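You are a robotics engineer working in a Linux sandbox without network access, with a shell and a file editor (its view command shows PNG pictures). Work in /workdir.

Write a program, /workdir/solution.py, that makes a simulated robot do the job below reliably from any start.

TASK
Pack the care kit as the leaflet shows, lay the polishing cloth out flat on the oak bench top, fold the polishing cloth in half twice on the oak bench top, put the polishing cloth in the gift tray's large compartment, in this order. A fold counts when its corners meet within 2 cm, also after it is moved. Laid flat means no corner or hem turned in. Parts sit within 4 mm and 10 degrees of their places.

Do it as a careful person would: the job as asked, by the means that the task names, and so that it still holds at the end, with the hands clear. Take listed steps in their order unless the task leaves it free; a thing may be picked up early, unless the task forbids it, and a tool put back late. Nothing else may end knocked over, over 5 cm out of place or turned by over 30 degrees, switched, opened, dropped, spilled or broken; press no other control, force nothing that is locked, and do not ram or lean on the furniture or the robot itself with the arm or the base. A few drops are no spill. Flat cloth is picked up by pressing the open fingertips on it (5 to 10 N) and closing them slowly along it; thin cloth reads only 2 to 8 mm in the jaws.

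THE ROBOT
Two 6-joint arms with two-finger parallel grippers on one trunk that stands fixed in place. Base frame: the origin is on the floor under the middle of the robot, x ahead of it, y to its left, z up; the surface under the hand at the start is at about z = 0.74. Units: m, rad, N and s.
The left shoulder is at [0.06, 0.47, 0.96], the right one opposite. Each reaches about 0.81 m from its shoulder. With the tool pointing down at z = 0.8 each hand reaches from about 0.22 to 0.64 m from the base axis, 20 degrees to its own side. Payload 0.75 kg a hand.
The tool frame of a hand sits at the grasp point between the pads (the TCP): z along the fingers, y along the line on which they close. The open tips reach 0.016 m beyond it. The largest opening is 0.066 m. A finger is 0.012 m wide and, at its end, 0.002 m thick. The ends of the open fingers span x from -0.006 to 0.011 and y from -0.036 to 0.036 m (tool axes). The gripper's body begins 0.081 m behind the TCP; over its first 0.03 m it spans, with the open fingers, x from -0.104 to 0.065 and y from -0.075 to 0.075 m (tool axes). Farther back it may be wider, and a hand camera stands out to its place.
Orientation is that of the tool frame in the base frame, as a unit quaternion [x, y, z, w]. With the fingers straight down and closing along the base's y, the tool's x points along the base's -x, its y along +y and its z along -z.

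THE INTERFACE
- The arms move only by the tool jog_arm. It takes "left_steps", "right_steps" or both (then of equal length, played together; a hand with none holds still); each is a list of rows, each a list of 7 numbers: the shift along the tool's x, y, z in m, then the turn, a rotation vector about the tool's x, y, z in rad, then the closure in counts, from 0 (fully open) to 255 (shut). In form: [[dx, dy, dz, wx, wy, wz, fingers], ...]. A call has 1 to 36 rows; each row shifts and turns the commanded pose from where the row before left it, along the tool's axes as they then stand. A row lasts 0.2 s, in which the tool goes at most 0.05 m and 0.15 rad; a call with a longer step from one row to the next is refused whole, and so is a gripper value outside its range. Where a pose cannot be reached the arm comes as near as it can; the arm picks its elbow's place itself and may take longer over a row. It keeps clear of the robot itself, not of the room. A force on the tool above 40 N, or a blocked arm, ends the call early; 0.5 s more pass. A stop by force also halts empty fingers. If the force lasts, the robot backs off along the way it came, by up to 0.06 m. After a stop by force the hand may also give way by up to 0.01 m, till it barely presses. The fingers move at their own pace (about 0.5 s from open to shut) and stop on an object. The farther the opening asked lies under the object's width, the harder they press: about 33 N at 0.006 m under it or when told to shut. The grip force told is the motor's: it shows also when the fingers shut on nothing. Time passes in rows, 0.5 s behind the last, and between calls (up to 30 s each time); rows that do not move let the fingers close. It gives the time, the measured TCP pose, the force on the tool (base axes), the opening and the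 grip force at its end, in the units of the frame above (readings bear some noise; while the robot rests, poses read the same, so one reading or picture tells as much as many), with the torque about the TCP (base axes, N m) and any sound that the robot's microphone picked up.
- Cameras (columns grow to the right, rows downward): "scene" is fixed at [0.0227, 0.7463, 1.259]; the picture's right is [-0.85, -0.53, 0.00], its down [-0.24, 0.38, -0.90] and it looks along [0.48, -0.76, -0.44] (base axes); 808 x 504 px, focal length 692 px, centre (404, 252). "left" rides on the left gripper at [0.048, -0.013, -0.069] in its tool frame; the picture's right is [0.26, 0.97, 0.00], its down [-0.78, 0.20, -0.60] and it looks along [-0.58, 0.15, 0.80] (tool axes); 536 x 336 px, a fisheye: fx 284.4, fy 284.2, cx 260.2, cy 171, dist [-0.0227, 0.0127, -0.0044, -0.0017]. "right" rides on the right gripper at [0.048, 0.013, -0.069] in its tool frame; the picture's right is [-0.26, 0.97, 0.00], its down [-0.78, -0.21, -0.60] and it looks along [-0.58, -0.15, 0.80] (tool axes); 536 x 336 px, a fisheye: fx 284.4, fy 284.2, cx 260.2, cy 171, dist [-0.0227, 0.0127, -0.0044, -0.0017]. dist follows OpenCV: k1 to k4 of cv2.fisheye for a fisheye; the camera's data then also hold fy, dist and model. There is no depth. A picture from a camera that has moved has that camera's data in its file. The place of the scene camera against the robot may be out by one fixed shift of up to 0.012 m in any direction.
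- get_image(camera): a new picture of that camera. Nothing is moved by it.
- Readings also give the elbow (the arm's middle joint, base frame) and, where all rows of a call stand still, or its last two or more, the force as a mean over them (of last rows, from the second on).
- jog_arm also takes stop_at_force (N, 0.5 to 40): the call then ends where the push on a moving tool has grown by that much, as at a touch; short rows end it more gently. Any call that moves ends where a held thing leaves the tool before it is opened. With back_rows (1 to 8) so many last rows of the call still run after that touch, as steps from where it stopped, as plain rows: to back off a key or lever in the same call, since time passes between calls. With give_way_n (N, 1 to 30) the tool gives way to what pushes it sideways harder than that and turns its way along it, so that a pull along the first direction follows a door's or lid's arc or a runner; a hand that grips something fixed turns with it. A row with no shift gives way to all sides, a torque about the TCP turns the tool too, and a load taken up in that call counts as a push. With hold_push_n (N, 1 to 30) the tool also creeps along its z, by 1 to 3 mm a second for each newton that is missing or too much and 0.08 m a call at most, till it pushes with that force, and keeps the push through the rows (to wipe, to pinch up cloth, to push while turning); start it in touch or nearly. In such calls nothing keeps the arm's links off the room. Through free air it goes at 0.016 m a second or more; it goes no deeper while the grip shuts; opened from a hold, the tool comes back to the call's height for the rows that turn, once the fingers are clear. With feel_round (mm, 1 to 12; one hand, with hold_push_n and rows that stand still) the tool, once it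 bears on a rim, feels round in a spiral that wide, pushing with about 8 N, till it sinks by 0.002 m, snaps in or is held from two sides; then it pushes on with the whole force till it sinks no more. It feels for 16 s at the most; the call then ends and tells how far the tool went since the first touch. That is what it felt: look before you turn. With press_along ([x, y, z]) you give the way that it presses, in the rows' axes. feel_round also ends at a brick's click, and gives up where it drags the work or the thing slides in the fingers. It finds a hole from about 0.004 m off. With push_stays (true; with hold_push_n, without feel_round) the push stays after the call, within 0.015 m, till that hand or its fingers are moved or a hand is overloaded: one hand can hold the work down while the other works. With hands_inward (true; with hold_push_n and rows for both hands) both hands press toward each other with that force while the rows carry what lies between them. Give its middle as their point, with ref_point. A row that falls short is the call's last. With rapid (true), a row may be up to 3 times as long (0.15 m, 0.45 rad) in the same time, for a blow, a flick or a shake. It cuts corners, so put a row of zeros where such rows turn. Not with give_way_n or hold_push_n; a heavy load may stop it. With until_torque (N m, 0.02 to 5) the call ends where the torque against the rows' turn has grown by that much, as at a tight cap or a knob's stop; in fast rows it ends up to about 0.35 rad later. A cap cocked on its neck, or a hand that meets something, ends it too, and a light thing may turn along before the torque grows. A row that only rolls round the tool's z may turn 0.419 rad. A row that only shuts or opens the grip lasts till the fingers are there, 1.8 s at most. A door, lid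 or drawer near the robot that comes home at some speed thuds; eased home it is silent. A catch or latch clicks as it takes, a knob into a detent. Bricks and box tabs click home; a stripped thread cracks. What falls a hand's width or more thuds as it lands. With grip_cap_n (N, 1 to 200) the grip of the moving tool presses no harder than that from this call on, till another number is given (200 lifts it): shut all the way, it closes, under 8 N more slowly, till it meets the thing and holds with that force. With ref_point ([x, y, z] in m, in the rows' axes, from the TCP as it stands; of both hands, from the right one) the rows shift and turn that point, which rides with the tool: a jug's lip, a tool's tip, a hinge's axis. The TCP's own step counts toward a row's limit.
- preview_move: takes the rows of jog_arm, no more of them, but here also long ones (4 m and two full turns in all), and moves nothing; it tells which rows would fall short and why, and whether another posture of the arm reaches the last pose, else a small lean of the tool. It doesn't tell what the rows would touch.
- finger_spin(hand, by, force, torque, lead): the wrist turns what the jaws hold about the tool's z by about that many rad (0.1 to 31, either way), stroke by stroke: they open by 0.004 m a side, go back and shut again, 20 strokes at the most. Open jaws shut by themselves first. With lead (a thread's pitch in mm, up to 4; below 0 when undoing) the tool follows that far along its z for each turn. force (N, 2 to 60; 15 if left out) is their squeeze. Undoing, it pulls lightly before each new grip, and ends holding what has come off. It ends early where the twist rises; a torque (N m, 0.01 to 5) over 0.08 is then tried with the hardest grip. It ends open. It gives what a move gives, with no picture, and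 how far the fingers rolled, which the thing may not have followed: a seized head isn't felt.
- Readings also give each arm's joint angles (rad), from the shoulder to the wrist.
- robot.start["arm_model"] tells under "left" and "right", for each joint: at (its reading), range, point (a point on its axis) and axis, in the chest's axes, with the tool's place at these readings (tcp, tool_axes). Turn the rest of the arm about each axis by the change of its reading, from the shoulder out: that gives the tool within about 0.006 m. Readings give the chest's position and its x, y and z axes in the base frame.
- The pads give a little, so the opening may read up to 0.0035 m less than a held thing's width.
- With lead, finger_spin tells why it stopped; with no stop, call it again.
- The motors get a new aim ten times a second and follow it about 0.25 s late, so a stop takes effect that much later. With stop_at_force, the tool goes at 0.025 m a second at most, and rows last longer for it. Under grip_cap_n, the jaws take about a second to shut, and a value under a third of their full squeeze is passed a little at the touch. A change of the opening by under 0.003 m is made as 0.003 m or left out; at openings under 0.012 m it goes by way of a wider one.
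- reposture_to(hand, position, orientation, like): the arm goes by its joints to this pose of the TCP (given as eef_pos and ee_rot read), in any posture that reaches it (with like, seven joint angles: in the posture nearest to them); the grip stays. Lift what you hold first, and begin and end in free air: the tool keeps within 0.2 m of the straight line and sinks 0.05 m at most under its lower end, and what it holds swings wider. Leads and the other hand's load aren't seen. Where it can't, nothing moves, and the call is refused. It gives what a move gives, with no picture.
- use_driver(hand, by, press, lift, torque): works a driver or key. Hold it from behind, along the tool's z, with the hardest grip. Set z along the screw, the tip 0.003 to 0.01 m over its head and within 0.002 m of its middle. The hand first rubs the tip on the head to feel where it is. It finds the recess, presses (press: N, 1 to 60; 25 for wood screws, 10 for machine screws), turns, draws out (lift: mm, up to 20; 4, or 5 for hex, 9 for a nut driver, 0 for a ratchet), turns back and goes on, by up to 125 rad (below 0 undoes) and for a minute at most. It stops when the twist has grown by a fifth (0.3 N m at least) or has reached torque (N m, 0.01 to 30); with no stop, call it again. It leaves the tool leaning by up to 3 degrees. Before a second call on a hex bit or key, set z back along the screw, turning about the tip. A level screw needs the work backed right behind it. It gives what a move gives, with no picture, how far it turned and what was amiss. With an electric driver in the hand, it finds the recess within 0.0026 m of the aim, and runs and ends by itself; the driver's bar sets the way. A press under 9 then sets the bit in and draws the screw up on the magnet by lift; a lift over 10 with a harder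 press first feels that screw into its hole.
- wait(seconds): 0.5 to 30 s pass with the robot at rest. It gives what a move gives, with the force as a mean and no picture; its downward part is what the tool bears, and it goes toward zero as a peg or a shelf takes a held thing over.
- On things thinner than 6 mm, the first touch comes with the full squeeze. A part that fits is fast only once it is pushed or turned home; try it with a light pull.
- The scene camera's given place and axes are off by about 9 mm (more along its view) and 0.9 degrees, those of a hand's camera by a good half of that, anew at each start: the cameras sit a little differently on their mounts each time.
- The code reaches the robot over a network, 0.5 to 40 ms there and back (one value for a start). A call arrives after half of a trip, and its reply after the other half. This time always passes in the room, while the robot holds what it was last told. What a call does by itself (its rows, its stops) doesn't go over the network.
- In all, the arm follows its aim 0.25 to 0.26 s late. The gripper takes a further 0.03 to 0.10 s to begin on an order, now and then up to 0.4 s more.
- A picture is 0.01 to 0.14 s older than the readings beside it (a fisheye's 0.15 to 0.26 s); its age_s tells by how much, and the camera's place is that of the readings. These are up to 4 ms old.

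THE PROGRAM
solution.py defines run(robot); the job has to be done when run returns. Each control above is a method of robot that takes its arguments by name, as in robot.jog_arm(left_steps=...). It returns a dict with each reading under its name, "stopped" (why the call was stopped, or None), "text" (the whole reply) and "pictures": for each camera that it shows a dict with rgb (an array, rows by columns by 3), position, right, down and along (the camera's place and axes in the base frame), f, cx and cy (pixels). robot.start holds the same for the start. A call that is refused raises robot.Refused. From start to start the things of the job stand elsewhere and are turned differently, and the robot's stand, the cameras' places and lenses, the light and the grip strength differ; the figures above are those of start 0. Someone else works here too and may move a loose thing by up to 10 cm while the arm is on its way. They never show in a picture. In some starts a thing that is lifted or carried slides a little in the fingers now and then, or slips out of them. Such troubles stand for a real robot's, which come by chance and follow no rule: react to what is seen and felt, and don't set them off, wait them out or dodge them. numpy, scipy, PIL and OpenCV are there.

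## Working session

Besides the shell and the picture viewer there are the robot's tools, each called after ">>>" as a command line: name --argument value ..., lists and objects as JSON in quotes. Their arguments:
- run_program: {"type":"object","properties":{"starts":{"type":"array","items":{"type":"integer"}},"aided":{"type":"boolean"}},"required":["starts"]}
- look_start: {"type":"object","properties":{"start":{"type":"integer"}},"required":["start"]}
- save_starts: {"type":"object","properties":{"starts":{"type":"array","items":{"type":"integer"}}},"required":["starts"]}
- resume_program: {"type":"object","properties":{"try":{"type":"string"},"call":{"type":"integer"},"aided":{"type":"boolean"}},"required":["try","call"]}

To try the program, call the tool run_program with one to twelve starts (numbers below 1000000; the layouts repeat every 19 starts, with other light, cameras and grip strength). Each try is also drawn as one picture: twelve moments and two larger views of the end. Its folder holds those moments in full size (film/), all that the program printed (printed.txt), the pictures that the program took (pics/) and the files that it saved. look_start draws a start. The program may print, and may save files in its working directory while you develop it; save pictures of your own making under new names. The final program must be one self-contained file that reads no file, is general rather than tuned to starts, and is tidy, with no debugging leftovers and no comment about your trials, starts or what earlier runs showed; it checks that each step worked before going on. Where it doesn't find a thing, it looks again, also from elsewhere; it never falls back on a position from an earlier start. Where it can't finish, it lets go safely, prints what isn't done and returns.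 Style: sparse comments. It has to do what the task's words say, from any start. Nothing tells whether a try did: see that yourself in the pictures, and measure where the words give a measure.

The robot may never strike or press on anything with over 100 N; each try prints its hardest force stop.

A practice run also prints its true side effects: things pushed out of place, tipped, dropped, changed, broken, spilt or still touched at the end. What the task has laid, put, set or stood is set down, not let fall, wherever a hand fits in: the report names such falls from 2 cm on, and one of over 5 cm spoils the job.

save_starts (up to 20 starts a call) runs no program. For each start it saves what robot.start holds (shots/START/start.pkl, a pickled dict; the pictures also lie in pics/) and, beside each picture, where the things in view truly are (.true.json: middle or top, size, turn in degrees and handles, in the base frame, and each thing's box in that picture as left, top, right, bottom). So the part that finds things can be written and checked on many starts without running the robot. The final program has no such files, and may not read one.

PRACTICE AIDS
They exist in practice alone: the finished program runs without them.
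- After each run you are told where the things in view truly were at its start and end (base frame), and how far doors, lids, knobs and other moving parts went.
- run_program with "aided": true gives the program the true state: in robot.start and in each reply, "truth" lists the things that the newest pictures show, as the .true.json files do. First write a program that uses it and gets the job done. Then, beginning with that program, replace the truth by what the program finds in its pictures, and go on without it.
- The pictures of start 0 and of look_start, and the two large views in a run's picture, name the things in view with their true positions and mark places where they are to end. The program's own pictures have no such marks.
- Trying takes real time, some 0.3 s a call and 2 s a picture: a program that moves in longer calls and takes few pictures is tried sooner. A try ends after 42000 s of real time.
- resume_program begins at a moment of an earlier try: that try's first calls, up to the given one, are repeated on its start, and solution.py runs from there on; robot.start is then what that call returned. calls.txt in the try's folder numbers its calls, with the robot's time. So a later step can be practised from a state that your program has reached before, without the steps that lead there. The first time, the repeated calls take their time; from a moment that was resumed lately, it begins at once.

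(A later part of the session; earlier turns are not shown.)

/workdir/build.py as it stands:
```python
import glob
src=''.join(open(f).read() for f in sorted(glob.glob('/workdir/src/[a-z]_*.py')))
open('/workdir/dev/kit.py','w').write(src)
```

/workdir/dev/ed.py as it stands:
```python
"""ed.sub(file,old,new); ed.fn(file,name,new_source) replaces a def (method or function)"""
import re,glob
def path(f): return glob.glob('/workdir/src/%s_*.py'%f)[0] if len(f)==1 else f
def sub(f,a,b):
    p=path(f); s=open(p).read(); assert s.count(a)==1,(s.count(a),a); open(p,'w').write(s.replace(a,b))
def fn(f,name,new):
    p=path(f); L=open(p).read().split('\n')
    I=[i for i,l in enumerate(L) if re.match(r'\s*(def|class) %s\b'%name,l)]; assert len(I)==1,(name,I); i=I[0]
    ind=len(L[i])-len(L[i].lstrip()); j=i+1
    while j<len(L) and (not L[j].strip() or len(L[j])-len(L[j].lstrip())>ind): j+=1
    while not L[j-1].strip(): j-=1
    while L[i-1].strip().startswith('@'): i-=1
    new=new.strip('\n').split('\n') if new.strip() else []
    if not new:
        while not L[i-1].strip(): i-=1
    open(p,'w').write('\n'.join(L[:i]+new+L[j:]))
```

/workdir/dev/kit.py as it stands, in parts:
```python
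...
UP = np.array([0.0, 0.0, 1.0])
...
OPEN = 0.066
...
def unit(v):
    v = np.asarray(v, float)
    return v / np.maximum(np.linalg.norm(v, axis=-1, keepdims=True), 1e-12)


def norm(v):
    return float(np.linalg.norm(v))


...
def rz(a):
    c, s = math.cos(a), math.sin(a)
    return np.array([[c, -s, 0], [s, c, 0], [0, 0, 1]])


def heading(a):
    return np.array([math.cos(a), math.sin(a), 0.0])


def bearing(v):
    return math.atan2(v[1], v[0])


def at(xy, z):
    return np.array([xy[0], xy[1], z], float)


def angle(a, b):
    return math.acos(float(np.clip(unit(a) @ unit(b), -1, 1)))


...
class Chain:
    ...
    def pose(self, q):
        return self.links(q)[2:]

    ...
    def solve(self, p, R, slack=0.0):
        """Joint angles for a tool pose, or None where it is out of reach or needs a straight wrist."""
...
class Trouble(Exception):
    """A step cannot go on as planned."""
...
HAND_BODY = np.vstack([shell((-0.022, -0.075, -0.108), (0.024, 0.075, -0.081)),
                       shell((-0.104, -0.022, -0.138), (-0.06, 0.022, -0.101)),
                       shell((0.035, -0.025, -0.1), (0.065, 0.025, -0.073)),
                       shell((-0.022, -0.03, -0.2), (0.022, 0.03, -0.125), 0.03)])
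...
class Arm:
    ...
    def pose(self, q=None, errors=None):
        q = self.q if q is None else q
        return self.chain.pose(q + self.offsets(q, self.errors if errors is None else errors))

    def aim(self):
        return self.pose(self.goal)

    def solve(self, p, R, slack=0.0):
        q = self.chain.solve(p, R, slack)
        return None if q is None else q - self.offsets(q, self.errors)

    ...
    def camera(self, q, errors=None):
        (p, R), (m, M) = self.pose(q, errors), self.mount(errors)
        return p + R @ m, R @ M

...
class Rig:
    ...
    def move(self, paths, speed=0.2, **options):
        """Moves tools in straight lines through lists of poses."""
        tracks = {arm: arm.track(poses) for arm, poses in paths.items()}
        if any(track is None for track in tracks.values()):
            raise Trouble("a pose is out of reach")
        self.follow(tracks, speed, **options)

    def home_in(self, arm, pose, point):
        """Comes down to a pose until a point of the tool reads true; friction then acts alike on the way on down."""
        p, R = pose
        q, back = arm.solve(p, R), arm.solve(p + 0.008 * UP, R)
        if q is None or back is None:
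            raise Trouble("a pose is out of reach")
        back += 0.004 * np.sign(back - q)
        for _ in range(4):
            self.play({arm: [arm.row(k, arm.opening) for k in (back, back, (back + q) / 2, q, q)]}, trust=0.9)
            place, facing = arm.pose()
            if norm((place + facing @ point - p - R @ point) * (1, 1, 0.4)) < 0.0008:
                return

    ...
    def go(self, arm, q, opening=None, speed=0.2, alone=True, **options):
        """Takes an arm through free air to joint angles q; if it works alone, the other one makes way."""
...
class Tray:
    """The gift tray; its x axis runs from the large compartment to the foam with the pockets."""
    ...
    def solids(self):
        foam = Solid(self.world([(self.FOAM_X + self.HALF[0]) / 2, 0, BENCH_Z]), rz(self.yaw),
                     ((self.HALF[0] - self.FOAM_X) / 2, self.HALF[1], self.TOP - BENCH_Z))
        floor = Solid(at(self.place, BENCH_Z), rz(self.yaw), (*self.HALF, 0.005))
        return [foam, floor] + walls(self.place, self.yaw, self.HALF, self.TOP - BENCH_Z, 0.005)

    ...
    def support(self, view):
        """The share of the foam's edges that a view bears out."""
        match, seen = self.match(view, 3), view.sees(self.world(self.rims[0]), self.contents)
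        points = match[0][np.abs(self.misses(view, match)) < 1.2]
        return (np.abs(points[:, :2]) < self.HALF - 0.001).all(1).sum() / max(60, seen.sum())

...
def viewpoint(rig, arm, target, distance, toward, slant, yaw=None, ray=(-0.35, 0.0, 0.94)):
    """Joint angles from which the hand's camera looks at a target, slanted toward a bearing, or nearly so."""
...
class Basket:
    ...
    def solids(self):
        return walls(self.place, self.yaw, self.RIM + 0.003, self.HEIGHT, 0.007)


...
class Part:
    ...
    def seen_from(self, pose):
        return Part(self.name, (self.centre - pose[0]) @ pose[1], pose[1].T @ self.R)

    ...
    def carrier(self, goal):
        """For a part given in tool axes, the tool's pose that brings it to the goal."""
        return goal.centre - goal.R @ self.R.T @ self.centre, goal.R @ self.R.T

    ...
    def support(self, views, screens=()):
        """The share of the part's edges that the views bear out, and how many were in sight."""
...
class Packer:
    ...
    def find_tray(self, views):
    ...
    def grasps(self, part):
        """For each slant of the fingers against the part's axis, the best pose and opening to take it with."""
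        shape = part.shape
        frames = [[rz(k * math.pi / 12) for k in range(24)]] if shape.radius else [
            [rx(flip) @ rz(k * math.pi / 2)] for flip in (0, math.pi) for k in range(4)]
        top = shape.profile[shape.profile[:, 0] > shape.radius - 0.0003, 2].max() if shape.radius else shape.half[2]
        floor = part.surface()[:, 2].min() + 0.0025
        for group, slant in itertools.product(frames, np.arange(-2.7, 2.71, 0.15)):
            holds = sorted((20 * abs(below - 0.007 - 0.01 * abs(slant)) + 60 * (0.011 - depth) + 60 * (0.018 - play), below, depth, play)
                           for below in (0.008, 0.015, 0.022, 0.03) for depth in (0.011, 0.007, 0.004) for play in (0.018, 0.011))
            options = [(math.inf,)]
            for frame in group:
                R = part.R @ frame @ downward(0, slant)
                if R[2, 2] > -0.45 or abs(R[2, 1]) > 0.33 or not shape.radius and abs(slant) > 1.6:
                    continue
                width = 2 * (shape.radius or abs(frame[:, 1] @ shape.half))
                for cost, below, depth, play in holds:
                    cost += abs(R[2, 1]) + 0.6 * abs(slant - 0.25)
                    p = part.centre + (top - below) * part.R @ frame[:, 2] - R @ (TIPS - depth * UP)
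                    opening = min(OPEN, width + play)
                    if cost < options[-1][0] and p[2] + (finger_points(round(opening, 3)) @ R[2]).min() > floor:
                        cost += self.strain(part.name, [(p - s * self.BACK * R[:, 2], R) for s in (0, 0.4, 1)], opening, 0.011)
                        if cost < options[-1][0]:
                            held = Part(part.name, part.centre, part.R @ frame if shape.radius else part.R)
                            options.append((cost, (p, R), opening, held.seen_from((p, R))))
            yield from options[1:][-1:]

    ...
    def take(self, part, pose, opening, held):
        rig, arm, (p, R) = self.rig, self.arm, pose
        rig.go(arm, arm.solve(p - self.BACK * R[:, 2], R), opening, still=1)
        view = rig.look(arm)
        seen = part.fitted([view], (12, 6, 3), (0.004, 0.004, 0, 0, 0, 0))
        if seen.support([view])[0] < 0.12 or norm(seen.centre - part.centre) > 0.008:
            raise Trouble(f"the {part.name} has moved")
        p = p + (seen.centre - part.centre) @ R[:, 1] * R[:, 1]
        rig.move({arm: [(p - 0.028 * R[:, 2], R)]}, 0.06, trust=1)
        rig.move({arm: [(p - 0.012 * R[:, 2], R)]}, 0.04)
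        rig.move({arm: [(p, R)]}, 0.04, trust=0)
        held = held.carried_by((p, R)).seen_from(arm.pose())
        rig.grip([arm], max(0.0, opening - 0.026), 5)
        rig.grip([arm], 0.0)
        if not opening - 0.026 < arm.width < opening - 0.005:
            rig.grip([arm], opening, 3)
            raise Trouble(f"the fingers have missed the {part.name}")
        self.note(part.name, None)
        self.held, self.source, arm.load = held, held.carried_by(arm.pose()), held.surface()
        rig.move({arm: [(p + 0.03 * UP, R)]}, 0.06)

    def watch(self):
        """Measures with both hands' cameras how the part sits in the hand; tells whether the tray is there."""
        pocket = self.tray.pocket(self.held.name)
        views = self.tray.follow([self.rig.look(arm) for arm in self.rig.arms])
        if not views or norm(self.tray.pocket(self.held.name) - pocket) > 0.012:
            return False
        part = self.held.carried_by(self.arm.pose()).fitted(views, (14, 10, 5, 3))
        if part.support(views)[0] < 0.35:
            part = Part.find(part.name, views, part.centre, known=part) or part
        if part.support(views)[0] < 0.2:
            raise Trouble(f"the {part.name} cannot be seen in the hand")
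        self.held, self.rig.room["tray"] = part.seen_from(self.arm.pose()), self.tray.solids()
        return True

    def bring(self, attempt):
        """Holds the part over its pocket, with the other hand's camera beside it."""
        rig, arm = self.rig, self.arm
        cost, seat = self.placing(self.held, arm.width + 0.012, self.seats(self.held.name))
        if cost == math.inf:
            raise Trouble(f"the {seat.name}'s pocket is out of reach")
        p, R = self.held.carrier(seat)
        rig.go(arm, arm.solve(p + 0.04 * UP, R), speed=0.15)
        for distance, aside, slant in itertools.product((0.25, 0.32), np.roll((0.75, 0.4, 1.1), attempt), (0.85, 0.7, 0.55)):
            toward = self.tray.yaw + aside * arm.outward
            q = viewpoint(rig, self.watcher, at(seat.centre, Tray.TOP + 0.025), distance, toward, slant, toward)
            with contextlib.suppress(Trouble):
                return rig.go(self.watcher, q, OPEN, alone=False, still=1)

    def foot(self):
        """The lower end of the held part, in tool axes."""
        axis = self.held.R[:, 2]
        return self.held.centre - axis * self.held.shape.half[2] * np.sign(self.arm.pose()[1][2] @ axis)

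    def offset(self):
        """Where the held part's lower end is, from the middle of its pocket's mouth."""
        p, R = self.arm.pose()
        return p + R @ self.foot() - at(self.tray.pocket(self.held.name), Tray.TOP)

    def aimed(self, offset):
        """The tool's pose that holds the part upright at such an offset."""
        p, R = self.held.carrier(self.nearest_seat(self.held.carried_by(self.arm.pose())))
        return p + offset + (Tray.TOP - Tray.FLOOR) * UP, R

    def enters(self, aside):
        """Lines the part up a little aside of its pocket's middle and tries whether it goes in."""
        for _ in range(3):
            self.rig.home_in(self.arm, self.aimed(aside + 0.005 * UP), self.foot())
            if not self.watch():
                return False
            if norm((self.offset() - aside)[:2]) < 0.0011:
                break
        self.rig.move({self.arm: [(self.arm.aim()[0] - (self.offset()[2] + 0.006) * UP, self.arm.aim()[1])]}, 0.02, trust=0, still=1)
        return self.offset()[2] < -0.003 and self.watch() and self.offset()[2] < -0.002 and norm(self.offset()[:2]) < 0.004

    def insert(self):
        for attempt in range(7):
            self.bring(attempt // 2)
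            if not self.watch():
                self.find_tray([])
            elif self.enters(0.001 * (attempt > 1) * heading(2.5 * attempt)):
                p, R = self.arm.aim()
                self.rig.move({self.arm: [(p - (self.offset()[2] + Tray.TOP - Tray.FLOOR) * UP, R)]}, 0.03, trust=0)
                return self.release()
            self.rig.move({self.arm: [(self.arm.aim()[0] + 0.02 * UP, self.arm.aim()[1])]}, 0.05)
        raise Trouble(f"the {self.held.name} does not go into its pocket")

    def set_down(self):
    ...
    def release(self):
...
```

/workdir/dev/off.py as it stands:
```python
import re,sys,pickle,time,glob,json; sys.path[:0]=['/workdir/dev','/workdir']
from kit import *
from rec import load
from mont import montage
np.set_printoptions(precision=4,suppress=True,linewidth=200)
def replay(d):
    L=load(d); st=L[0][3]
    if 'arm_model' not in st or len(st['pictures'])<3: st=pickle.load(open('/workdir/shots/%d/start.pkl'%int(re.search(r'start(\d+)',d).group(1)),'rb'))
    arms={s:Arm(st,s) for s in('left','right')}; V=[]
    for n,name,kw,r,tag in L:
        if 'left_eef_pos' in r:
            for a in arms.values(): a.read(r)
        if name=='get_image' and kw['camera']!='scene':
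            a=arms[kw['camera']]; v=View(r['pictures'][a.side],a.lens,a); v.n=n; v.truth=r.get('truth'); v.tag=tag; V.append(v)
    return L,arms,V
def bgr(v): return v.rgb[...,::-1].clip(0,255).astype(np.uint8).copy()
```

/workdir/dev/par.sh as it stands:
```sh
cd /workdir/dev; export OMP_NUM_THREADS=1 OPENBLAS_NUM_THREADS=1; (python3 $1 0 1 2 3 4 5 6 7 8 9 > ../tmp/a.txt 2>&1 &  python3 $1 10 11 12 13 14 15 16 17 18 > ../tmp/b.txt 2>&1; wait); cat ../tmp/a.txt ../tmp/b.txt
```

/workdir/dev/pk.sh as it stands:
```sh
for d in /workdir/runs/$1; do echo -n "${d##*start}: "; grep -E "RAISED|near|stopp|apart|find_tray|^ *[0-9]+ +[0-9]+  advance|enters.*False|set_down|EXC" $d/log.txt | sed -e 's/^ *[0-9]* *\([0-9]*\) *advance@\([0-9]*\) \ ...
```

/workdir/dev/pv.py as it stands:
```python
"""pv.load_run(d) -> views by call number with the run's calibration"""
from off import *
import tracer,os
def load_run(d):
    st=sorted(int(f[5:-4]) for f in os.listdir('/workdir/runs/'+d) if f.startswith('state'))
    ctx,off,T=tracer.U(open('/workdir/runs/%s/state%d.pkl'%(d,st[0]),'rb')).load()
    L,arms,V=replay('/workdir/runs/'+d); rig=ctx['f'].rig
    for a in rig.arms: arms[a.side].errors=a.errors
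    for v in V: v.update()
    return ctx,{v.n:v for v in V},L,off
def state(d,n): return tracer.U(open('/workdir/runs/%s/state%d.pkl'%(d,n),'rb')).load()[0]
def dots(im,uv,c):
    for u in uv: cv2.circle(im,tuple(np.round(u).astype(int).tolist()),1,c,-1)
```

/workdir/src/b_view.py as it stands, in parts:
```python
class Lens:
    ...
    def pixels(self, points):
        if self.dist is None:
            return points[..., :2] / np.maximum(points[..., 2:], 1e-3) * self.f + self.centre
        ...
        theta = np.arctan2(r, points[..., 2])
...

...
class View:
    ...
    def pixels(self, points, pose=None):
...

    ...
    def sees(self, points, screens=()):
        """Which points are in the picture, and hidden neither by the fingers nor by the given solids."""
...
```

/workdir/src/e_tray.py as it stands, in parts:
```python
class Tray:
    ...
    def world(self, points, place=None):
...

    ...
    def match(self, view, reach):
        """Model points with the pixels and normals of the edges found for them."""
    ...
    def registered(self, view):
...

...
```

```bash
cd /workdir/dev && cat > /tmp/e.py <<'E'
import sys; sys.path.insert(0,'/workdir/dev')
from ed import *
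sub('i','''        shape = part.shape
        frames = [[rz(k * math.pi / 12) for k in range(24)]] if''','''        shape, level = part.shape, bearing(part.R[2])
        frames = [[rz(level + k * math.pi / 12) for k in range(24)]] if''')
sub('d','''trust=0.9)
            place, facing = arm.pose()
            if norm((place + facing @ point - p - R @ point) * (1, 1, 0.4)) < 0.0008:''','''trust=0.6)
            place, facing = arm.pose()
            if norm((place + facing @ point - p - R @ point) * (1, 1, 0.25)) < 0.0011:''')
sub('i','''        for distance, aside, slant in itertools.product((0.25, 0.32), np.roll((0.75, 0.4, 1.1), attempt), (0.85, 0.7, 0.55)):
            toward = self.tray.yaw + aside * arm.outward
            q = viewpoint(rig, self.watcher, at(seat.centre, Tray.TOP + 0.025), distance, toward, slant, toward)
            with contextlib.suppress(Trouble):
                return rig.go(self.watcher, q, OPEN, alone=False, still=1)
''','''        posts = self.posts(at(seat.centre, Tray.TOP + 0.02))
        for q in posts[attempt % 4:] + posts:
            with contextlib.suppress(Trouble):
                return rig.go(self.watcher, q, OPEN, alone=False, still=1)

    def posts(self, target):
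        """Joint angles from which the watcher sees a target past the other hand, the best first."""
        (p, R), side, options = self.arm.pose(), self.arm.outward, []
        hand, own = p + HAND_BODY @ R.T - target, self.arm.camera(self.arm.q)[0] - target
        for distance, aside, slant in itertools.product((0.21, 0.28), (0.2, 0.55, 0.9, 1.25, 1.6), (0.6, 0.8)):
            q = viewpoint(self.rig, self.watcher, target, distance, aside * side, slant, aside * side, (-0.33, -0.12 * side, 0.94))
            if q is not None:
                sight = unit(self.watcher.camera(q)[0] - target)
                clear = min(0.04, np.linalg.norm(np.cross(hand, sight), axis=1).min())
                options.append((2 * distance + abs(angle(sight, UP) - 0.75) - 30 * clear - math.sin(angle(sight, own)), q))
        return [q for _, q in sorted(options, key=lambda option: option[0])]
''')
sub('i','''        if part.support(views)[0] < 0.2:
            raise Trouble(f"the {part.name} cannot be seen in the hand")
        self.held, self.rig.room["tray"] = part.seen_from(self.arm.pose()), self.tray.solids()
''','''        if part.support(views)[0] > 0.15:
            self.held = part.seen_from(self.arm.pose())
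        self.rig.room["tray"] = self.tray.solids()
''')
fn('i','enters','''
    def enters(self, aside):
        """Lines the part up a little aside of its pocket's middle and tries whether it goes in."""
        for _ in range(3):
            self.rig.home_in(self.arm, self.aimed(aside + 0.005 * UP), self.foot())
            self.watch()
            miss = norm((self.offset() - aside)[:2])
            if not 0.0015 < miss < 0.01:
                break
        if miss < 0.003:
            self.lift(-0.006 - self.offset()[2], 0.02)
            self.watch()
        return self.offset()[2] < -0.003 and norm(self.offset()[:2]) < 0.004

    def lift(self, height, speed):
        p, R = self.arm.aim()
        self.rig.move({self.arm: [(p + height * UP, R)]}, speed, trust=0, still=1)
''')
fn('i','insert','''
    def insert(self):
        for attempt in range(7):
            self.bring(attempt)
            if not self.watch():
                self.find_tray([])
            elif self.enters(0.001 * (attempt > 1) * heading(2.5 * attempt)):
                self.lift(Tray.FLOOR - Tray.TOP - self.offset()[2], 0.03)
                return self.release()
            self.lift(0.02, 0.05)
        raise Trouble(f"the {self.held.name} does not go into its pocket")
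''')
sub('i','''        rig.move({arm: [(p + 0.03 * UP, R)]}, 0.06)
''','''        self.lift(0.03, 0.06)
''')
E
python3 /tmp/e.py; cd ..; python3 build.py; grep -v "  at " runs/050_start32/log.txt | sed -n '/take@16/,/insert@173/p' | cut -c1-120; grep -v "  at " runs/050_start32/log.txt | sed -n '/enters@393/,$p' | cut -c1-120; sed -n '/take@1[23]/,/enters@135/p' runs/050_start27/log.txt | tail -7 | cut -c1-120; sed -n '/take@26/,/enters@274/p' runs/050_start34/log.txt | tail -5 | cut -c1-120;  sed -n '/take@38/,/enters@393/p' runs/050_start32/log.txt | tail -5 | cut -c1-120
```

```text
 173  255   take@165   w48.9/66.0 T[478, 430, 55] t0
 177  265      miss [ 1.4  2.8 35.2] rot [-1.9  0.5  0.7] dheld [-0.3  1.4  0.9] 2.8 dtray [ 0.9 -1.  -4.3]
 183  271       miss [ 1.5 -1.1 26.9] rot [ 0.2 -0.1  0.2] dheld [-0.5 -0.4  0.2] 0.4 dtray [-1.  -0.3 -1.7]
 189  277       miss [ 2.6  0.  25. ] rot [ 1.8 -0.4  0.1] dheld [-0.1  0.1 -1.6] 1.8 dtray [-0.3  1.4 -1.5]
 195  283       miss [ 2.7 -0.4 27.1] rot [-0.7  0.  -0.2] dheld [ 0.1  0.1 -0.2] 0.8 dtray [-0.6  0.4  0.2]
 198  285       miss [ 0.8 -0.3 15.1] rot [-0.8 -0.1  0. ] dheld [0. 0. 0.] 0.0 dtray [0. 0. 0.]
 198  285    enters@177  False w48.9/66.0 T[515, 36, 41] t1
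 199  286   insert@173 RAISED Trouble("the buffing block's pocket is out of reach")
 400  574    enters@393  False w18.6/66.0 T[515, 178, 57] t1
 405  577      miss [-0.2  0.1 41.4] rot [ 2. -2.  0.] dheld [-2.3  0.6 -0. ] 2.5 dtray [ 0.3 -0.1 -3.1]
 411  583       miss [-1.1  0.4 23.6] rot [-0.9  1.4 -0. ] dheld [ 1.9 -0.5  0.1] 1.5 dtray [-0.4 -0.   2.3]
 417  589       miss [ 0.7 -0.8 26. ] rot [-0.3 -0.6 -0. ] dheld [-0.6 -0.1  0. ] 0.6 dtray [-0.1  0.1 -0.2]
 420  591       miss [ 0.6 -0.3 14.3] rot [-0.1 -0.5 -0. ] dheld [ 0.3  0.1 -0.1] 0.5 dtray [-0.1 -0.2  1.3]
 420  591    enters@405  True w18.6/66.0 T[512, 179, 50] t1
 423  595    release@421   w30.9/66.0 T[512, 178, 37] t0
 423  595   insert@389   w30.9/66.0 T[512, 178, 37] t0
 425  595   confirm@423 rouge stick  w30.9/66.0 T[512, 178, 37] t0
 425  595  advance@374 rouge stick  w30.9/66.0 T[512, 178, 37] t0
 432  612   locate@426 buffing block [512, 37, 31] t2.4 w66.0/66.0 T[510, 39, 28] t0
 432  612  advance@425 buffing block  w66.0/66.0 T[510, 39, 28] t0
 149  210         at [ 2.1  1.1 25.5] [ 4. -4.  4.] enters
 150  212         at [-1.2  1.4 24.3] [0. 0. 3.] enters
 151  213         at [ 0.4 -1.3 28.3] [ 3. -3.  5.] enters
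 153  213       miss [ 0.5 -1.6 28.7] rot [-0.6 -0.6 -0. ] dheld [-0.6 -0.1 -0.2] 0.6 dtray [ 0.1 -1.4 10.2]
 154  215         at [-0.3 -0.5 10.1] [ 4. -3.  3.] enters
 156  215       miss [ 3.2 -2.7 10.2] rot [-2.2 -2.9 -0. ] dheld [-1.4  1.1  0.6] 3.2 dtray [ 0.1  1.2 -9.3]
 156  215    enters@135  False w28.4/66.1 T[518, 79, 52] t1
 283  426         at [-1.4 -1.1 26.7] [0. 0. 4.] enters
 284  428         at [-0.5 -0.4 24.8] [ 4. -3.  3.] enters
 286  428       miss [-0.7 -0.1 25.2] rot [-0.3 -0.6 -0. ] dheld [ 0.4 -0.  -0.6] 0.6 dtray [ 0.1 -0.1  0.2]
 287  429         at [ 0.4 -0.2 18.3] [ 2. -3.  4.] enters
 287  429    enters@274  False w28.6/66.0 T[514, 82, 59] t1
 396  571         at [-0.8  0.7 25.4] [-19.   5.   3.] enters
 397  573         at [ 1.3  0.1 25.6] [-15.   5.   3.] enters
 399  573       miss [ 1.   0.  25.3] rot [-0.8  0.8  0. ] dheld [ 0.2 -0.2  0.2] 1.1 dtray [-0.2 -0.3  1.3]
 400  574         at [ 3.4 -1.4 20.7] [1. 1. 5.] enters
 400  574    enters@393  False w18.6/66.0 T[515, 178, 57] t1
```

```bash
cd /workdir/dev && cat > /tmp/e.py <<'E'
import sys; sys.path.insert(0,'/workdir/dev')
from ed import *
sub('i','''        if miss < 0.003:
            self.lift(-0.006 - self.offset()[2], 0.02)
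            self.watch()
        return self.offset()[2] < -0.003 and norm(self.offset()[:2]) < 0.004
''','''        if miss < 0.003:
            self.lower(-0.005, 0.02)
        if self.offset()[2] < -0.001:
            self.lower(-0.009, 0.02)
            self.watch()
        return self.offset()[2] < -0.004 and norm(self.offset()[:2]) < 0.006
''')
fn('i','lift','''
    def lower(self, height, speed):
        """Moves the part straight up or down to a height over its pocket's mouth."""
        p, R = self.arm.aim()
        self.rig.move({self.arm: [(at(p, Tray.TOP + height - R[2] @ self.foot()), R)]}, speed, trust=0, still=1)
''')
sub('i','self.lift(Tray.FLOOR - Tray.TOP - self.offset()[2], 0.03)','self.lower(Tray.FLOOR - Tray.TOP, 0.03)')
sub('i','self.lift(0.02, 0.05)','self.lower(0.018, 0.05)')
sub('i','self.lift(0.03, 0.06)','rig.move({arm: [(p + 0.03 * UP, R)]}, 0.06)')
sub('i','''        if cost == math.inf:
            raise Trouble(f"the {seat.name}'s pocket is out of reach")
        p, R = self.held.carrier(seat)
        rig.go(arm, arm.solve(p + 0.04 * UP, R), speed=0.15)
''','''        p, R = self.held.carrier(seat)
        if cost < math.inf:
            rig.go(arm, arm.solve(p + 0.04 * UP, R), speed=0.15)
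        elif norm(self.offset()[:2]) > 0.01:
            raise Trouble(f"the {seat.name}'s pocket is out of reach")
''')
E
python3 /tmp/e.py; cd ..; python3 build.py; sh dev/par.sh p6.py 2>&1 | sed 's/ a pose is out of reach//g; s/ g[0-9]*\// \//g' | cut -c1-200
```

```text
 0 |buf k0 s25 /4 |pol k0 s34 /7 |gem k2 s111 /40 k0 s51 /3 |sil k0 s8 /7 |rou k0 s8 /6 12s
 1 |buf k0 s34 /10 |pol k0 s34 /7 |gem k0 s17 /7 |sil k0 s17 /7 |rou k0 s8 /6 10s
 2 |buf k0 s51 /6 |pol k0 s51 /21 |gem k0 s17 /9 |sil k0 s8 /7 |rou k0 s8 /6 8s
 3 |buf k0 s42 /3 |pol k0 s34 /13 |gem k0 s17 /7 |sil k0 s8 /7 |rou k0 s8 /6 9s
 4 |buf k0 s25 /4 |pol k0 s-42 /10 |gem k2 s103 /56 k0 s51 /3 |sil k0 s8 /7 |rou k0 s8 /6 9s
 5 |buf k0 s25 /4 |pol k0 s51 /9 |gem k0 s17 /7 |sil k0 s8 /7 |rou k0 s8 /6 9s
 6 |buf k0 s17 /4 |pol k0 s17 /14 |gem k2 s94 /29 k0 s51 /10 |sil k0 s8 /7 |rou k0 s8 /6 12s
 7 |buf k0 s34 /5 |pol k0 s34 /13 |gem k0 s17 /7 |sil k0 s8 /7 |rou k0 s8 /6 10s
 8 |buf k0 s51 /6 |pol k0 s34 /15 |gem k0 s17 /9 |sil k0 s8 /7 |rou k2 s137 /18 k0 s51 /16 9s
 9 |buf k1 s51 /13 k0 s25 /4 |pol k0 s-51 /6 |gem k0 s17 /7 |sil k0 s17 /7 |rou k0 s8 /6 10s
10 |buf k0 s-34 /5 |pol k0 s34 /11 |gem k2 s103 /54 k0 s51 /3 |sil k0 s8 /7 |rou k0 s51 /16 8s
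11 |buf k0 s25 /4 |pol k0 s34 /13 |gem k0 s17 /7 |sil k0 s8 /7 |rou k0 s8 /6 12s
12 |buf k0 s34 /5 |pol k0 s34 /7 |gem k2 s111 /42 k0 s51 /3 |sil k0 s8 /7 |rou k0 s0 /7 9s
13 |buf k0 s-34 /5 |pol k0 s51 /9 |gem k0 s17 /7 |sil k0 s8 /7 |rou k0 s51 /16 8s
14 |buf k0 s17 /4 |pol k0 s17 /11 |gem k2 s94 /44 k0 s51 /3 |sil k0 s8 /7 |rou k0 s8 /6 11s
15 |buf k1 s60 /23 k0 s-51 /6 |pol k0 s34 /15 |gem k0 s17 /9 |sil k0 s17 /7 |rou k0 s8 /6 12s
16 |buf k0 s42 /5 |pol k0 s51 /14 |gem k0 s17 /9 |sil k0 s8 /7 |rou k0 s51 /16 6s
17 |buf k0 s34 /5 |pol k0 s34 /11 |gem k0 s17 /7 |sil k0 s8 /7 |rou k0 s8 /6 12s
18 |buf k1 s34 /42 k0 s25 /4 |pol k0 s34 /7 |gem k0 s17 /7 |sil k0 s8 /7 |rou k0 s51 /16 11s
```

>>> run_program --starts '[23,27,28,32,34,37]' --aided true

```text
start 23: the program ran to its end; ended at 628 s after 406 calls; force stops 0; side effects: care jar is still touched; picture: runs/051_start23/film.png
truly, at the start (base frame, m): silver dip jar middle [0.443, 0.265, 0.772], turned -90.0 degrees; gem wash bottle middle [0.636, 0.238, 0.755], turned 85.0 degrees; rouge stick middle [0.386, 0.287, 0.78], turned -91.0 degrees; polish stick middle [0.538, 0.344, 0.75], turned -180.0 degrees; buffing block middle [0.326, 0.265, 0.771], turned -90.0 degrees; polishing cloth middle [0.523, -0.386, 0.759], its own corners [[0.632, -0.319, 0.781], [0.454, -0.287, 0.745], [0.411, -0.441, 0.745], [0.592, -0.463, 0.747]], 40% lying open; oak bench top top [0.645, 0.085, 0.74], turned -90.0 degrees; gift tray's large compartment top [0.396, 0.085, 0.745], turned -90.0 degrees; gift tray middle [0.43, 0.085, 0.753], turned -90.0 degrees; care goods board middle [0.44, 0.265, 0.744], turned -90.0 degrees
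truly, at the end (base frame, m): silver dip jar middle [0.483, 0.424, 0.793], turned -73.0 degrees; gem wash bottle middle [0.518, 0.081, 0.783], turned 50.0 degrees; rouge stick middle [0.517, 0.179, 0.777], turned -86.0 degrees; polish stick middle [0.518, -0.002, 0.777], turned -63.0 degrees; buffing block middle [0.519, 0.037, 0.768], turned 90.0 degrees; polishing cloth middle [0.523, -0.386, 0.759], its own corners [[0.632, -0.319, 0.781], [0.454, -0.287, 0.745], [0.411, -0.441, 0.745], [0.592, -0.463, 0.747]], 40% lying open; gift tray's large compartment top [0.395, 0.088, 0.745], turned -90.0 degrees; care goods board middle [0.44, 0.265, 0.744], turned -90.0 degrees; teal t-shirt middle [0.627, 0.63, 0.766], its own corners (two of the hem, then the upper outer ends) [[0.604, 0.685, 0.746], [0.651, 0.66, 0.742], [0.593, 0.621, 0.741], [0.773, 0.632, 0.747]], the middle of its top edge [0.665, 0.591, 0.742], 20% lying open; small basket middle [0.52, -0.384, 0.77], turned -106.0 degrees; gift tray middle [0.43, 0.088, 0.753], turned -90.0 degrees; care kit leaflet middle [0.778, 0.16, 0.873], turned -102.0 degrees

start 27: the program ran to its end; ended at 701 s after 334 calls; force stops 0; side effects: care green is still touched; picture: runs/051_start27/film.png
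truly, at the start (base frame, m): silver dip jar middle [0.456, 0.273, 0.772], turned -86.0 degrees; gem wash bottle middle [0.516, 0.283, 0.786], turned 179.0 degrees; rouge stick middle [0.637, 0.207, 0.75], turned -170.0 degrees; polish stick middle [0.403, 0.286, 0.78], turned 180.0 degrees; buffing block middle [0.294, 0.279, 0.769], turned -131.0 degrees; polishing cloth middle [0.634, -0.456, 0.759], its own corners [[0.699, -0.346, 0.781], [0.526, -0.401, 0.745], [0.559, -0.557, 0.745], [0.73, -0.493, 0.747]], 40% lying open; oak bench top top [0.645, 0.085, 0.74], turned -90.0 degrees; gift tray's large compartment top [0.395, 0.085, 0.745], turned -90.0 degrees; care goods board middle [0.453, 0.273, 0.744], turned -86.0 degrees; gift tray middle [0.43, 0.085, 0.753], turned -90.0 degrees
truly, at the end (base frame, m): silver dip jar middle [0.456, 0.273, 0.772], turned -86.0 degrees; gem wash bottle middle [0.516, 0.283, 0.786], turned 179.0 degrees; rouge stick middle [0.637, 0.207, 0.75], turned -170.0 degrees; polish stick middle [0.43, 0.547, 0.772], turned 5.0 degrees; buffing block middle [0.477, 0.433, 0.765], turned 17.0 degrees; polishing cloth middle [0.634, -0.456, 0.759], its own corners [[0.699, -0.346, 0.781], [0.526, -0.401, 0.745], [0.559, -0.557, 0.745], [0.73, -0.493, 0.747]], 40% lying open; oak bench top top [0.645, 0.085, 0.74], turned -90.0 degrees; gift tray's large compartment top [0.395, 0.085, 0.745], turned -90.0 degrees; care goods board middle [0.453, 0.273, 0.744], turned -86.0 degrees; small basket middle [0.63, -0.456, 0.77], turned -78.0 degrees

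start 28: the program ran to its end; ended at 547 s after 349 calls; force stops 0; side effects: care jar is still touched; picture: runs/051_start28/film.png
truly, at the start (base frame, m): silver dip jar middle [0.3, 0.265, 0.772], turned 167.0 degrees; gem wash bottle middle [0.578, 0.233, 0.786], turned 119.0 degrees; rouge stick middle [0.497, 0.294, 0.78], turned 12.0 degrees; polish stick middle [0.57, 0.353, 0.75], turned 1.0 degrees; buffing block middle [0.378, 0.333, 0.751], turned -90.0 degrees; polishing cloth middle [0.506, -0.325, 0.759], its own corners [[0.587, -0.226, 0.781], [0.408, -0.253, 0.745], [0.416, -0.413, 0.745], [0.595, -0.376, 0.747]], 40% lying open; oak bench top top [0.645, 0.085, 0.74], turned -90.0 degrees; gift tray's large compartment top [0.395, 0.085, 0.745], turned -90.0 degrees; care goods board middle [0.44, 0.265, 0.744], turned -90.0 degrees; gift tray middle [0.43, 0.085, 0.753], turned -90.0 degrees; small basket middle [0.502, -0.324, 0.77], turned -87.0 degrees
truly, at the end (base frame, m): silver dip jar middle [0.481, 0.427, 0.793], turned 112.0 degrees; gem wash bottle middle [0.52, 0.079, 0.783], turned 94.0 degrees; rouge stick middle [0.518, 0.177, 0.777], turned 1.0 degrees; polish stick middle [0.519, -0.002, 0.777], turned -153.0 degrees; buffing block middle [0.52, 0.035, 0.768], turned -90.0 degrees; polishing cloth middle [0.506, -0.325, 0.759], its own corners [[0.587, -0.226, 0.781], [0.408, -0.253, 0.745], [0.416, -0.413, 0.745], [0.595, -0.376, 0.747]], 40% lying open; oak bench top top [0.645, 0.085, 0.74], turned -90.0 degrees; gift tray's large compartment top [0.395, 0.086, 0.745], turned -90.0 degrees; care goods board middle [0.44, 0.265, 0.744], turned -90.0 degrees; teal t-shirt middle [0.627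, 0.631, 0.766], its own corners (two of the hem, then the upper outer ends) [[0.604, 0.686, 0.746], [0.65, 0.66, 0.742], [0.593, 0.621, 0.741], [0.773, 0.632, 0.747]], the middle of its top edge [0.665, 0.591, 0.742], 20% lying open; small basket middle [0.502, -0.324, 0.77], turned -87.0 degrees; gift tray middle [0.43, 0.086, 0.753], turned -90.0 degrees

start 32: the program ran to its end; ended at 704 s after 404 calls; force stops 0; side effects: none; picture: runs/051_start32/film.png
truly, at the start (base frame, m): silver dip jar middle [0.489, 0.235, 0.772], turned 81.0 degrees; gem wash bottle middle [0.398, 0.267, 0.786], turned -148.0 degrees; rouge stick middle [0.336, 0.341, 0.75], turned 180.0 degrees; polish stick middle [0.285, 0.35, 0.75], turned 6.0 degrees; buffing block middle [0.326, 0.265, 0.771], turned -90.0 degrees; polishing cloth middle [0.705, -0.418, 0.759], its own corners [[0.786, -0.319, 0.781], [0.607, -0.347, 0.745], [0.616, -0.507, 0.745], [0.795, -0.469, 0.747]], 40% lying open; oak bench top top [0.645, 0.085, 0.74], turned -90.0 degrees; gift tray's large compartment top [0.396, 0.085, 0.745], turned -90.0 degrees; care goods board middle [0.44, 0.265, 0.744], turned -90.0 degrees; gift tray middle [0.43, 0.085, 0.753], turned -90.0 degrees; care kit leaflet middle [0.751, 0.112, 0.873], turned -101.0 degrees
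truly, at the end (base frame, m): silver dip jar middle [0.477, 0.429, 0.764], turned 93.0 degrees; gem wash bottle middle [0.52, 0.081, 0.783], turned 138.0 degrees; rouge stick middle [0.336, 0.341, 0.75], turned 180.0 degrees; polish stick middle [0.519, -0.003, 0.777], turned 58.0 degrees; buffing block middle [0.52, 0.037, 0.768], turned 90.0 degrees; polishing cloth middle [0.705, -0.418, 0.759], its own corners [[0.786, -0.319, 0.781], [0.607, -0.347, 0.745], [0.616, -0.507, 0.745], [0.795, -0.469, 0.747]], 40% lying open; oak bench top top [0.645, 0.085, 0.74], turned -90.0 degrees; gift tray's large compartment top [0.395, 0.087, 0.745], turned -90.0 degrees; care goods board middle [0.44, 0.265, 0.744], turned -90.0 degrees; gift tray middle [0.429, 0.088, 0.753], turned -90.0 degrees; teal t-shirt middle [0.627, 0.63, 0.766], its own corners (two of the hem, then the upper outer ends) [[0.604, 0.685, 0.746], [0.651, 0.66, 0.742], [0.593, 0.621, 0.741], [0.773, 0.632, 0.747]], the middle of its top edge [0.665, 0.591, 0.742], 20% lying open

start 34: the program ran to its end; ended at 703 s after 414 calls; force stops 0; side effects: care jar is still touched; picture: runs/051_start34/film.png
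truly, at the start (base frame, m): silver dip jar middle [0.51, 0.313, 0.769], turned 92.0 degrees; gem wash bottle middle [0.389, 0.298, 0.786], turned 175.0 degrees; rouge stick middle [0.513, 0.249, 0.78], turned 118.0 degrees; polish stick middle [0.433, 0.285, 0.78], turned -125.0 degrees; buffing block middle [0.267, 0.323, 0.751], turned -74.0 degrees; polishing cloth middle [0.49, -0.396, 0.759], its own corners [[0.601, -0.332, 0.781], [0.424, -0.294, 0.745], [0.375, -0.447, 0.745], [0.555, -0.475, 0.747]], 40% lying open; oak bench top top [0.645, 0.085, 0.74], turned -90.0 degrees; gift tray's large compartment top [0.395, 0.085, 0.745], turned -90.0 degrees; care goods board middle [0.443, 0.276, 0.744], turned -99.0 degrees; gift tray middle [0.43, 0.085, 0.753], turned -90.0 degrees; small basket middle [0.487, -0.394, 0.77], turned -108.0 degrees; care kit leaflet middle [0.792, 0.154, 0.873], turned -107.0 degrees
truly, at the end (base frame, m): silver dip jar middle [0.52, 0.132, 0.802], turned -79.0 degrees; gem wash bottle middle [0.522, 0.078, 0.783], turned -151.0 degrees; rouge stick middle [0.513, 0.249, 0.78], turned 119.0 degrees; polish stick middle [0.52, -0.004, 0.777], turned -39.0 degrees; buffing block middle [0.522, 0.034, 0.768], turned 91.0 degrees; polishing cloth middle [0.49, -0.396, 0.759], its own corners [[0.601, -0.332, 0.781], [0.424, -0.294, 0.745], [0.375, -0.447, 0.745], [0.555, -0.475, 0.747]], 40% lying open; oak bench top top [0.645, 0.085, 0.74], turned -90.0 degrees; gift tray's large compartment top [0.397, 0.084, 0.745], turned -90.0 degrees; gift tray middle [0.431, 0.085, 0.753], turned -90.0 degrees; care goods board middle [0.442, 0.274, 0.744], turned -98.0 degrees; care kit leaflet middle [0.792, 0.154, 0.873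], turned -107.0 degrees; small basket middle [0.487, -0.394, 0.77], turned -108.0 degrees

start 37: the program ran to its end; ended at 701 s after 368 calls; force stops 0; side effects: care jar is still touched; picture: runs/051_start37/film.png
truly, at the start (base frame, m): silver dip jar middle [0.404, 0.25, 0.772], turned -83.0 degrees; gem wash bottle middle [0.462, 0.25, 0.786], turned 39.0 degrees; rouge stick middle [0.344, 0.35, 0.75], turned -1.0 degrees; polish stick middle [0.411, 0.314, 0.772], turned 106.0 degrees; buffing block middle [0.3, 0.213, 0.764], turned 91.0 degrees; polishing cloth middle [0.632, -0.434, 0.759], its own corners [[0.709, -0.332, 0.781], [0.531, -0.367, 0.745], [0.547, -0.526, 0.745], [0.723, -0.481, 0.747]], 41% lying open; oak bench top top [0.645, 0.085, 0.74], turned -90.0 degrees; gift tray's large compartment top [0.396, 0.085, 0.745], turned -90.0 degrees; gift tray middle [0.43, 0.085, 0.753], turned -90.0 degrees; care goods board middle [0.44, 0.265, 0.744], turned -90.0 degrees
truly, at the end (base frame, m): silver dip jar middle [0.441, 0.502, 0.764], turned -47.0 degrees; gem wash bottle middle [0.52, 0.079, 0.783], turned -19.0 degrees; rouge stick middle [0.344, 0.35, 0.75], turned -1.0 degrees; polish stick middle [0.477, 0.423, 0.772], turned -44.0 degrees; buffing block middle [0.52, 0.036, 0.768], turned 89.0 degrees; polishing cloth middle [0.632, -0.434, 0.759], its own corners [[0.709, -0.332, 0.781], [0.531, -0.367, 0.745], [0.547, -0.526, 0.745], [0.723, -0.481, 0.747]], 41% lying open; gift tray's large compartment top [0.396, 0.085, 0.745], turned -90.0 degrees; teal t-shirt middle [0.627, 0.63, 0.766], its own corners (two of the hem, then the upper outer ends) [[0.604, 0.685, 0.746], [0.651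, 0.66, 0.742], [0.593, 0.621, 0.741], [0.773, 0.632, 0.747]], the middle of its top edge [0.665, 0.591, 0.742], 20% lying open; care goods board middle [0.44, 0.265, 0.744], turned -90.0 degrees; small basket middle [0.628, -0.433, 0.77], turned -85.0 degrees; gift tray middle [0.43, 0.086, 0.753], turned -90.0 degrees; care kit leaflet middle [0.777, 0.204, 0.873], turned -95.0 degrees
```

```bash
cd /workdir && sh dev/pk.sh '051_*'
```

```text
23: buf@40(126);find_tray@101 ;pol@82(190);near left gem wash bottle 2;set_down@140 ;gem@125(223);gem@144(276);find_tray@202 ;find_tray@211 ! ('the gift tray is nowhere to be seen');insert@198 ! ('the gift tray is nowhere to be seen');advance@183 ! ('the gift tray is nowhere to be seen');set_down@220 ;find_tray@242 ! ('the gift tray is nowhere to be seen');insert@238 ! ('the gift tray is nowhere to be seen');advance@219 ! ('the gift tray is nowhere to be seen');near left silver dip jar 2;set_down@251 ;find_tray@273 ;find_tray@282 ;find_tray@291 ! ('the gift tray is nowhere to be seen');insert@269 ! ('the gift tray is nowhere to be seen');advance@250 ! ('the gift tray is nowhere to be seen');set_down@300 ;rou@299(522);insert@352 ! ('there is no free way for the left arm');advance@337 ! ('there is no free way for the left arm');set_down@352 ;insert@370 ! ('there is no free way for the left arm');advance@352 ! ('there is no free way for the left arm');set_down@370 ;insert@388 ! ('there is no free way for the left arm');advance@370 ! ('there is no free way for the left arm');set_down@388 ;insert@406 ! ('there is no free way for the left arm');advance@388 ! ('there is no free way for the left arm');advance@406 ! RuntimeError('cap');EXC RuntimeError('cap') [('run', 39), ('pack', 1532), ('adv', 10)];
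27: find_tray@58 ! ('the gift tray is nowhere to be seen');insert@54 ! ('the gift tray is nowhere to be seen');advance@40 ! ('the gift tray is nowhere to be seen');set_down@68 ;find_tray@91 ! ('the gift tray is nowhere to be seen');insert@87 ! ('the gift tray is nowhere to be seen');advance@67 ! ('the gift tray is nowhere to be seen');set_down@100 ;set_down@119 ;buf@99(240);find_tray@142 ;find_tray@151 ;find_tray@161 ;find_tray@171 ;find_tray@180 ;find_tray@189 ;find_tray@198 ;insert@138 ! ('the polish stick does not go into its pocket');advance@123 ! ('the polish stick does not go into its pocket');set_down@204 ;find_tray@226 ;find_tray@235 ! ('the gift tray is nowhere to be seen');insert@222 ! ('the gift tray is nowhere to be seen');advance@203 ! ('the gift tray is nowhere to be seen');set_down@244 ;find_tray@266 ;find_tray@276 ;find_tray@286 ;find_tray@297 ;find_tray@308 ;find_tray@317 ;find_tray@326 ;insert@262 ! ('the polish stick does not go into its pocket');advance@243 ! ('the polish stick does not go into its pocket');set_down@332 ! RuntimeError('time');advance@331 ! RuntimeError('time');EXC RuntimeError('time') [('run', 39), ('pack', 1532), ('adv', 11), ('advance', ;
28: near left buffing block 3;buf@40(110);buf@73(127);pol@80(170);gem@112(214);find_tray@165 ! ('the gift tray is nowhere to be seen');insert@161 ! ('the gift tray is nowhere to be seen');advance@145 ! ('the gift tray is nowhere to be seen');near left silver dip jar 2;set_down@174 ;find_tray@196 ;find_tray@205 ! ('the gift tray is nowhere to be seen');insert@192 ! ('the gift tray is nowhere to be seen');advance@173 ! ('the gift tray is nowhere to be seen');set_down@214 ;find_tray@236 ! ('the gift tray is nowhere to be seen');insert@232 ! ('the gift tray is nowhere to be seen');advance@213 ! ('the gift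 tray is nowhere to be seen');set_down@245 ;rou@244(440);insert@295 ! ('there is no free way for the left arm');advance@280 ! ('there is no free way for the left arm');set_down@295 ;insert@313 ! ('there is no free way for the left arm');advance@295 ! ('there is no free way for the left arm');set_down@313 ;insert@331 ! ('there is no free way for the left arm');advance@313 ! ('there is no free way for the left arm');set_down@331 ;insert@349 ! ('there is no free way for the left arm');advance@331 ! ('there is no free way for the left arm');advance@349 ! RuntimeError('cap');EXC RuntimeError('cap') [('run', 39), ('pack', 1532), ('adv', 10)];
32: find_tray@59 ;find_tray@70 ;find_tray@81 ;find_tray@92 ;find_tray@102 ;near left buffing block 3;buf@40(245);find_tray@147 ! ('the gift tray is nowhere to be seen');insert@143 ! ('the gift tray is nowhere to be seen');advance@128 ! ('the gift tray is nowhere to be seen');set_down@156 ;find_tray@180 ;find_tray@189 ;near left polish stick 3;pol@155(396);gem@217(440);find_tray@268 ! ('the gift tray is nowhere to be seen');insert@264 ! ('the gift tray is nowhere to be seen');advance@248 ! ('the gift tray is nowhere to be seen');set_down@277 ;find_tray@299 ;find_tray@308 ;find_tray@317 ! ('the gift tray is nowhere to be seen');insert@295 ! ('the gift tray is nowhere to be seen');advance@276 ! ('the gift tray is nowhere to be seen');set_down@326 ;find_tray@348 ;find_tray@357 ;find_tray@366 ;find_tray@375 ;find_tray@384 ! ('the gift tray is nowhere to be seen');insert@344 ! ('the gift tray is nowhere to be seen');advance@325 ! ('the gift tray is nowhere to be seen');set_down@393 ;take@403 ! RuntimeError('time');advance@392 ! RuntimeError('time');EXC RuntimeError('time') [('run', 39), ('pack', 1532), ('adv', 11), ('advance', ;
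34: set_down@54 ;buf@40(93);find_tray@76 ;find_tray@85 ! ('the gift tray is nowhere to be seen');insert@72 ! ('the gift tray is nowhere to be seen');advance@58 ! ('the gift tray is nowhere to be seen');set_down@94 ;find_tray@117 ;find_tray@126 ;find_tray@135 ;buf@93(265);find_tray@177 ;find_tray@186 ! ('the gift tray is nowhere to be seen');insert@173 ! ('the gift tray is nowhere to be seen');advance@158 ! ('the gift tray is nowhere to be seen');set_down@195 ;find_tray@217 ;find_tray@226 ;enters@236 False;pol@194(443);find_tray@281 ;find_tray@290 ;find_tray@299 ;find_tray@308 ;find_tray@318 ! ('the gift tray is nowhere to be seen');insert@277 ! ('the gift tray is nowhere to be seen');advance@262 ! ('the gift tray is nowhere to be seen');set_down@327 ;gem@326(606);find_tray@382 ! ('the gift tray is nowhere to be seen');insert@378 ! ('the gift tray is nowhere to be seen');advance@362 ! ('the gift tray is nowhere to be seen');near left silver dip jar 2;set_down@391 ;find_tray@413 ! RuntimeError('time');insert@409 ! RuntimeError('time');advance@390 ! RuntimeError('time');EXC RuntimeError('time') [('run', 39), ('pack', 1532), ('adv', 11), ('advance', ;
37: set_down@54 ;buf@40(101);buf@58(148);find_tray@110 ! ('the gift tray is nowhere to be seen');insert@106 ! ('the gift tray is nowhere to be seen');advance@91 ! ('the gift tray is nowhere to be seen');set_down@119 ;find_tray@142 ;find_tray@151 ;find_tray@161 ;find_tray@171 ;find_tray@181 ;find_tray@190 ;find_tray@200 ;insert@138 ! ('the polish stick does not go into its pocket');advance@118 ! ('the polish stick does not go into its pocket');set_down@207 ;find_tray@229 ! ('the gift tray is nowhere to be seen');insert@225 ! ('the gift tray is nowhere to be seen');advance@206 ! ('the gift tray is nowhere to be seen');set_down@238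 ;find_tray@260 ! ('the gift tray is nowhere to be seen');insert@256 ! ('the gift tray is nowhere to be seen');advance@237 ! ('the gift tray is nowhere to be seen');set_down@269 ;gem@268(585);find_tray@325 ;find_tray@334 ;find_tray@343 ! ('the gift tray is nowhere to be seen');insert@321 ! ('the gift tray is nowhere to be seen');advance@305 ! ('the gift tray is nowhere to be seen');set_down@352 ;take@362 ! RuntimeError('time');advance@351 ! RuntimeError('time');EXC RuntimeError('time') [('run', 39), ('pack', 1532), ('adv', 11), ('advance', ;
```

```bash
cd /workdir/dev && cat > a.py <<'E'
from pv import *
ims=[]
for d,s,ns in (('051_start27',40,(58,60,62)),('051_start28',145,(165,167,169))):
    ctx,V,L,off=load_run(d); pk=state(d,s)['pk']; tray=pk.tray
    for n in ns:
        v=V[n]; a=tray.registered(copy.copy(v)); print(n,'%.2f'%tray.support(a),(a.c-v.c)*1000,len(tray.match(a,3)[0]),v.sees(tray.world(tray.rims[0]),tray.contents).sum())
        im=(255*(bgr(v)/255)**.6).astype(np.uint8); m=tray.match(a,3); dots(im,a.pixels(tray.world(tray.rims[0])),(0,0,255)); dots(im,m[1],(0,255,0)); ims.append(im[:230])
cv2.imwrite('/workdir/tmp/m.png',np.vstack([np.hstack(ims[:3]),np.hstack(ims[3:])]))
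E
python3 a.py; sed -n 12,30p ../src/e_tray.py; grep -A12 "def sees" ../src/b_view.py; grep -A14 "^class View" ../src/b_view.py
```

```text
58 0.28 [1.6842 2.0353 2.2481] 82 148
60 0.28 [-1.0967 -4.078  -0.7721] 84 94
        self.place, self.contents = np.array(place, float), []
        rims = [(np.array([self.FOAM_X, y, self.TOP]), heading(0)) for y in np.arange(-0.09, 0.091, 0.008)]
        for y, radius in self.POCKETS.values():
            middle = np.array([self.POCKET_X, y, self.TOP])
            if radius:
                rims += [(middle + heading(a) * (radius + self.PLAY), heading(a))
                         for a in np.arange(0, 2 * math.pi, 0.004 / radius)]
            else:
                rims += [(middle + p, n) for p, n in self.sides(np.array([0.025, 0.011]) + self.PLAY, 0.004)]
        self.rims = np.array(rims).transpose(1, 0, 2)
        self.outline = np.array(self.sides(self.HALF, 0.008)).transpose(1, 0, 2)

    @staticmethod
    def sides(half, step):
        return [(heading(k * math.pi / 2) * half[k % 2] + heading((k + 1) * math.pi / 2) * s, heading(k * math.pi / 2))
                for k in range(4) for s in np.arange(step - half[1 - k % 2], half[1 - k % 2] - step / 2, step)]

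    @property
    def yaw(self):
    def sees(self, points, screens=()):
        """Which points are in the picture, and hidden neither by the fingers nor by the given solids."""
        seen = sample(self.clear, self.pixels(points), cv2.INTER_NEAREST) > 0
        if screens:
            sight = points[:, None] + unit(self.c - points)[:, None] * np.geomspace(0.003, 0.12, 24)[:, None]
            for solid in screens:
                seen &= solid.gaps(sight.reshape(-1, 3)).reshape(sight.shape[:2]).min(1) > 0
        return seen

    def normals(self, points, along, outward, pose=None):
        uv = self.pixels(points, pose)
        t = unit(self.pixels(points + 1e-4 * unit(along), pose) - uv)
        n = np.stack([-t[..., 1], t[..., 0]], -1)
class View:
    """A picture with the best known pose of the camera that took it."""

    def __init__(self, picture, lens, arm=None):
        self.lens, self.arm = lens, arm
        self.rgb = np.asarray(picture["rgb"], np.float32)
        if arm is None:
            self.c = np.array(picture["position"], float)
            self.R = np.column_stack([picture[k] for k in ("right", "down", "along")])
            self.rgb = self.rgb * self.gains(np.ones(3, np.float32))
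            self.clear = np.ones(lens.shape, np.uint8)
        else:
            self.q, self.width = arm.q.copy(), arm.width
            arm.gains = self.gains(arm.gains)
            self.rgb = self.rgb * arm.gainsTraceback (most recent call last):
  File "/workdir/dev/a.py", line 6, in <module>
    v=V[n]; a=tray.registered(copy.copy(v)); print(n,'%.2f'%tray.support(a),(a.c-v.c)*1000,len(tray.match(a,3)[0]),v.sees(tray.world(tray.rims[0]),tray.contents).sum())
      ~^^^
KeyError: 62
```

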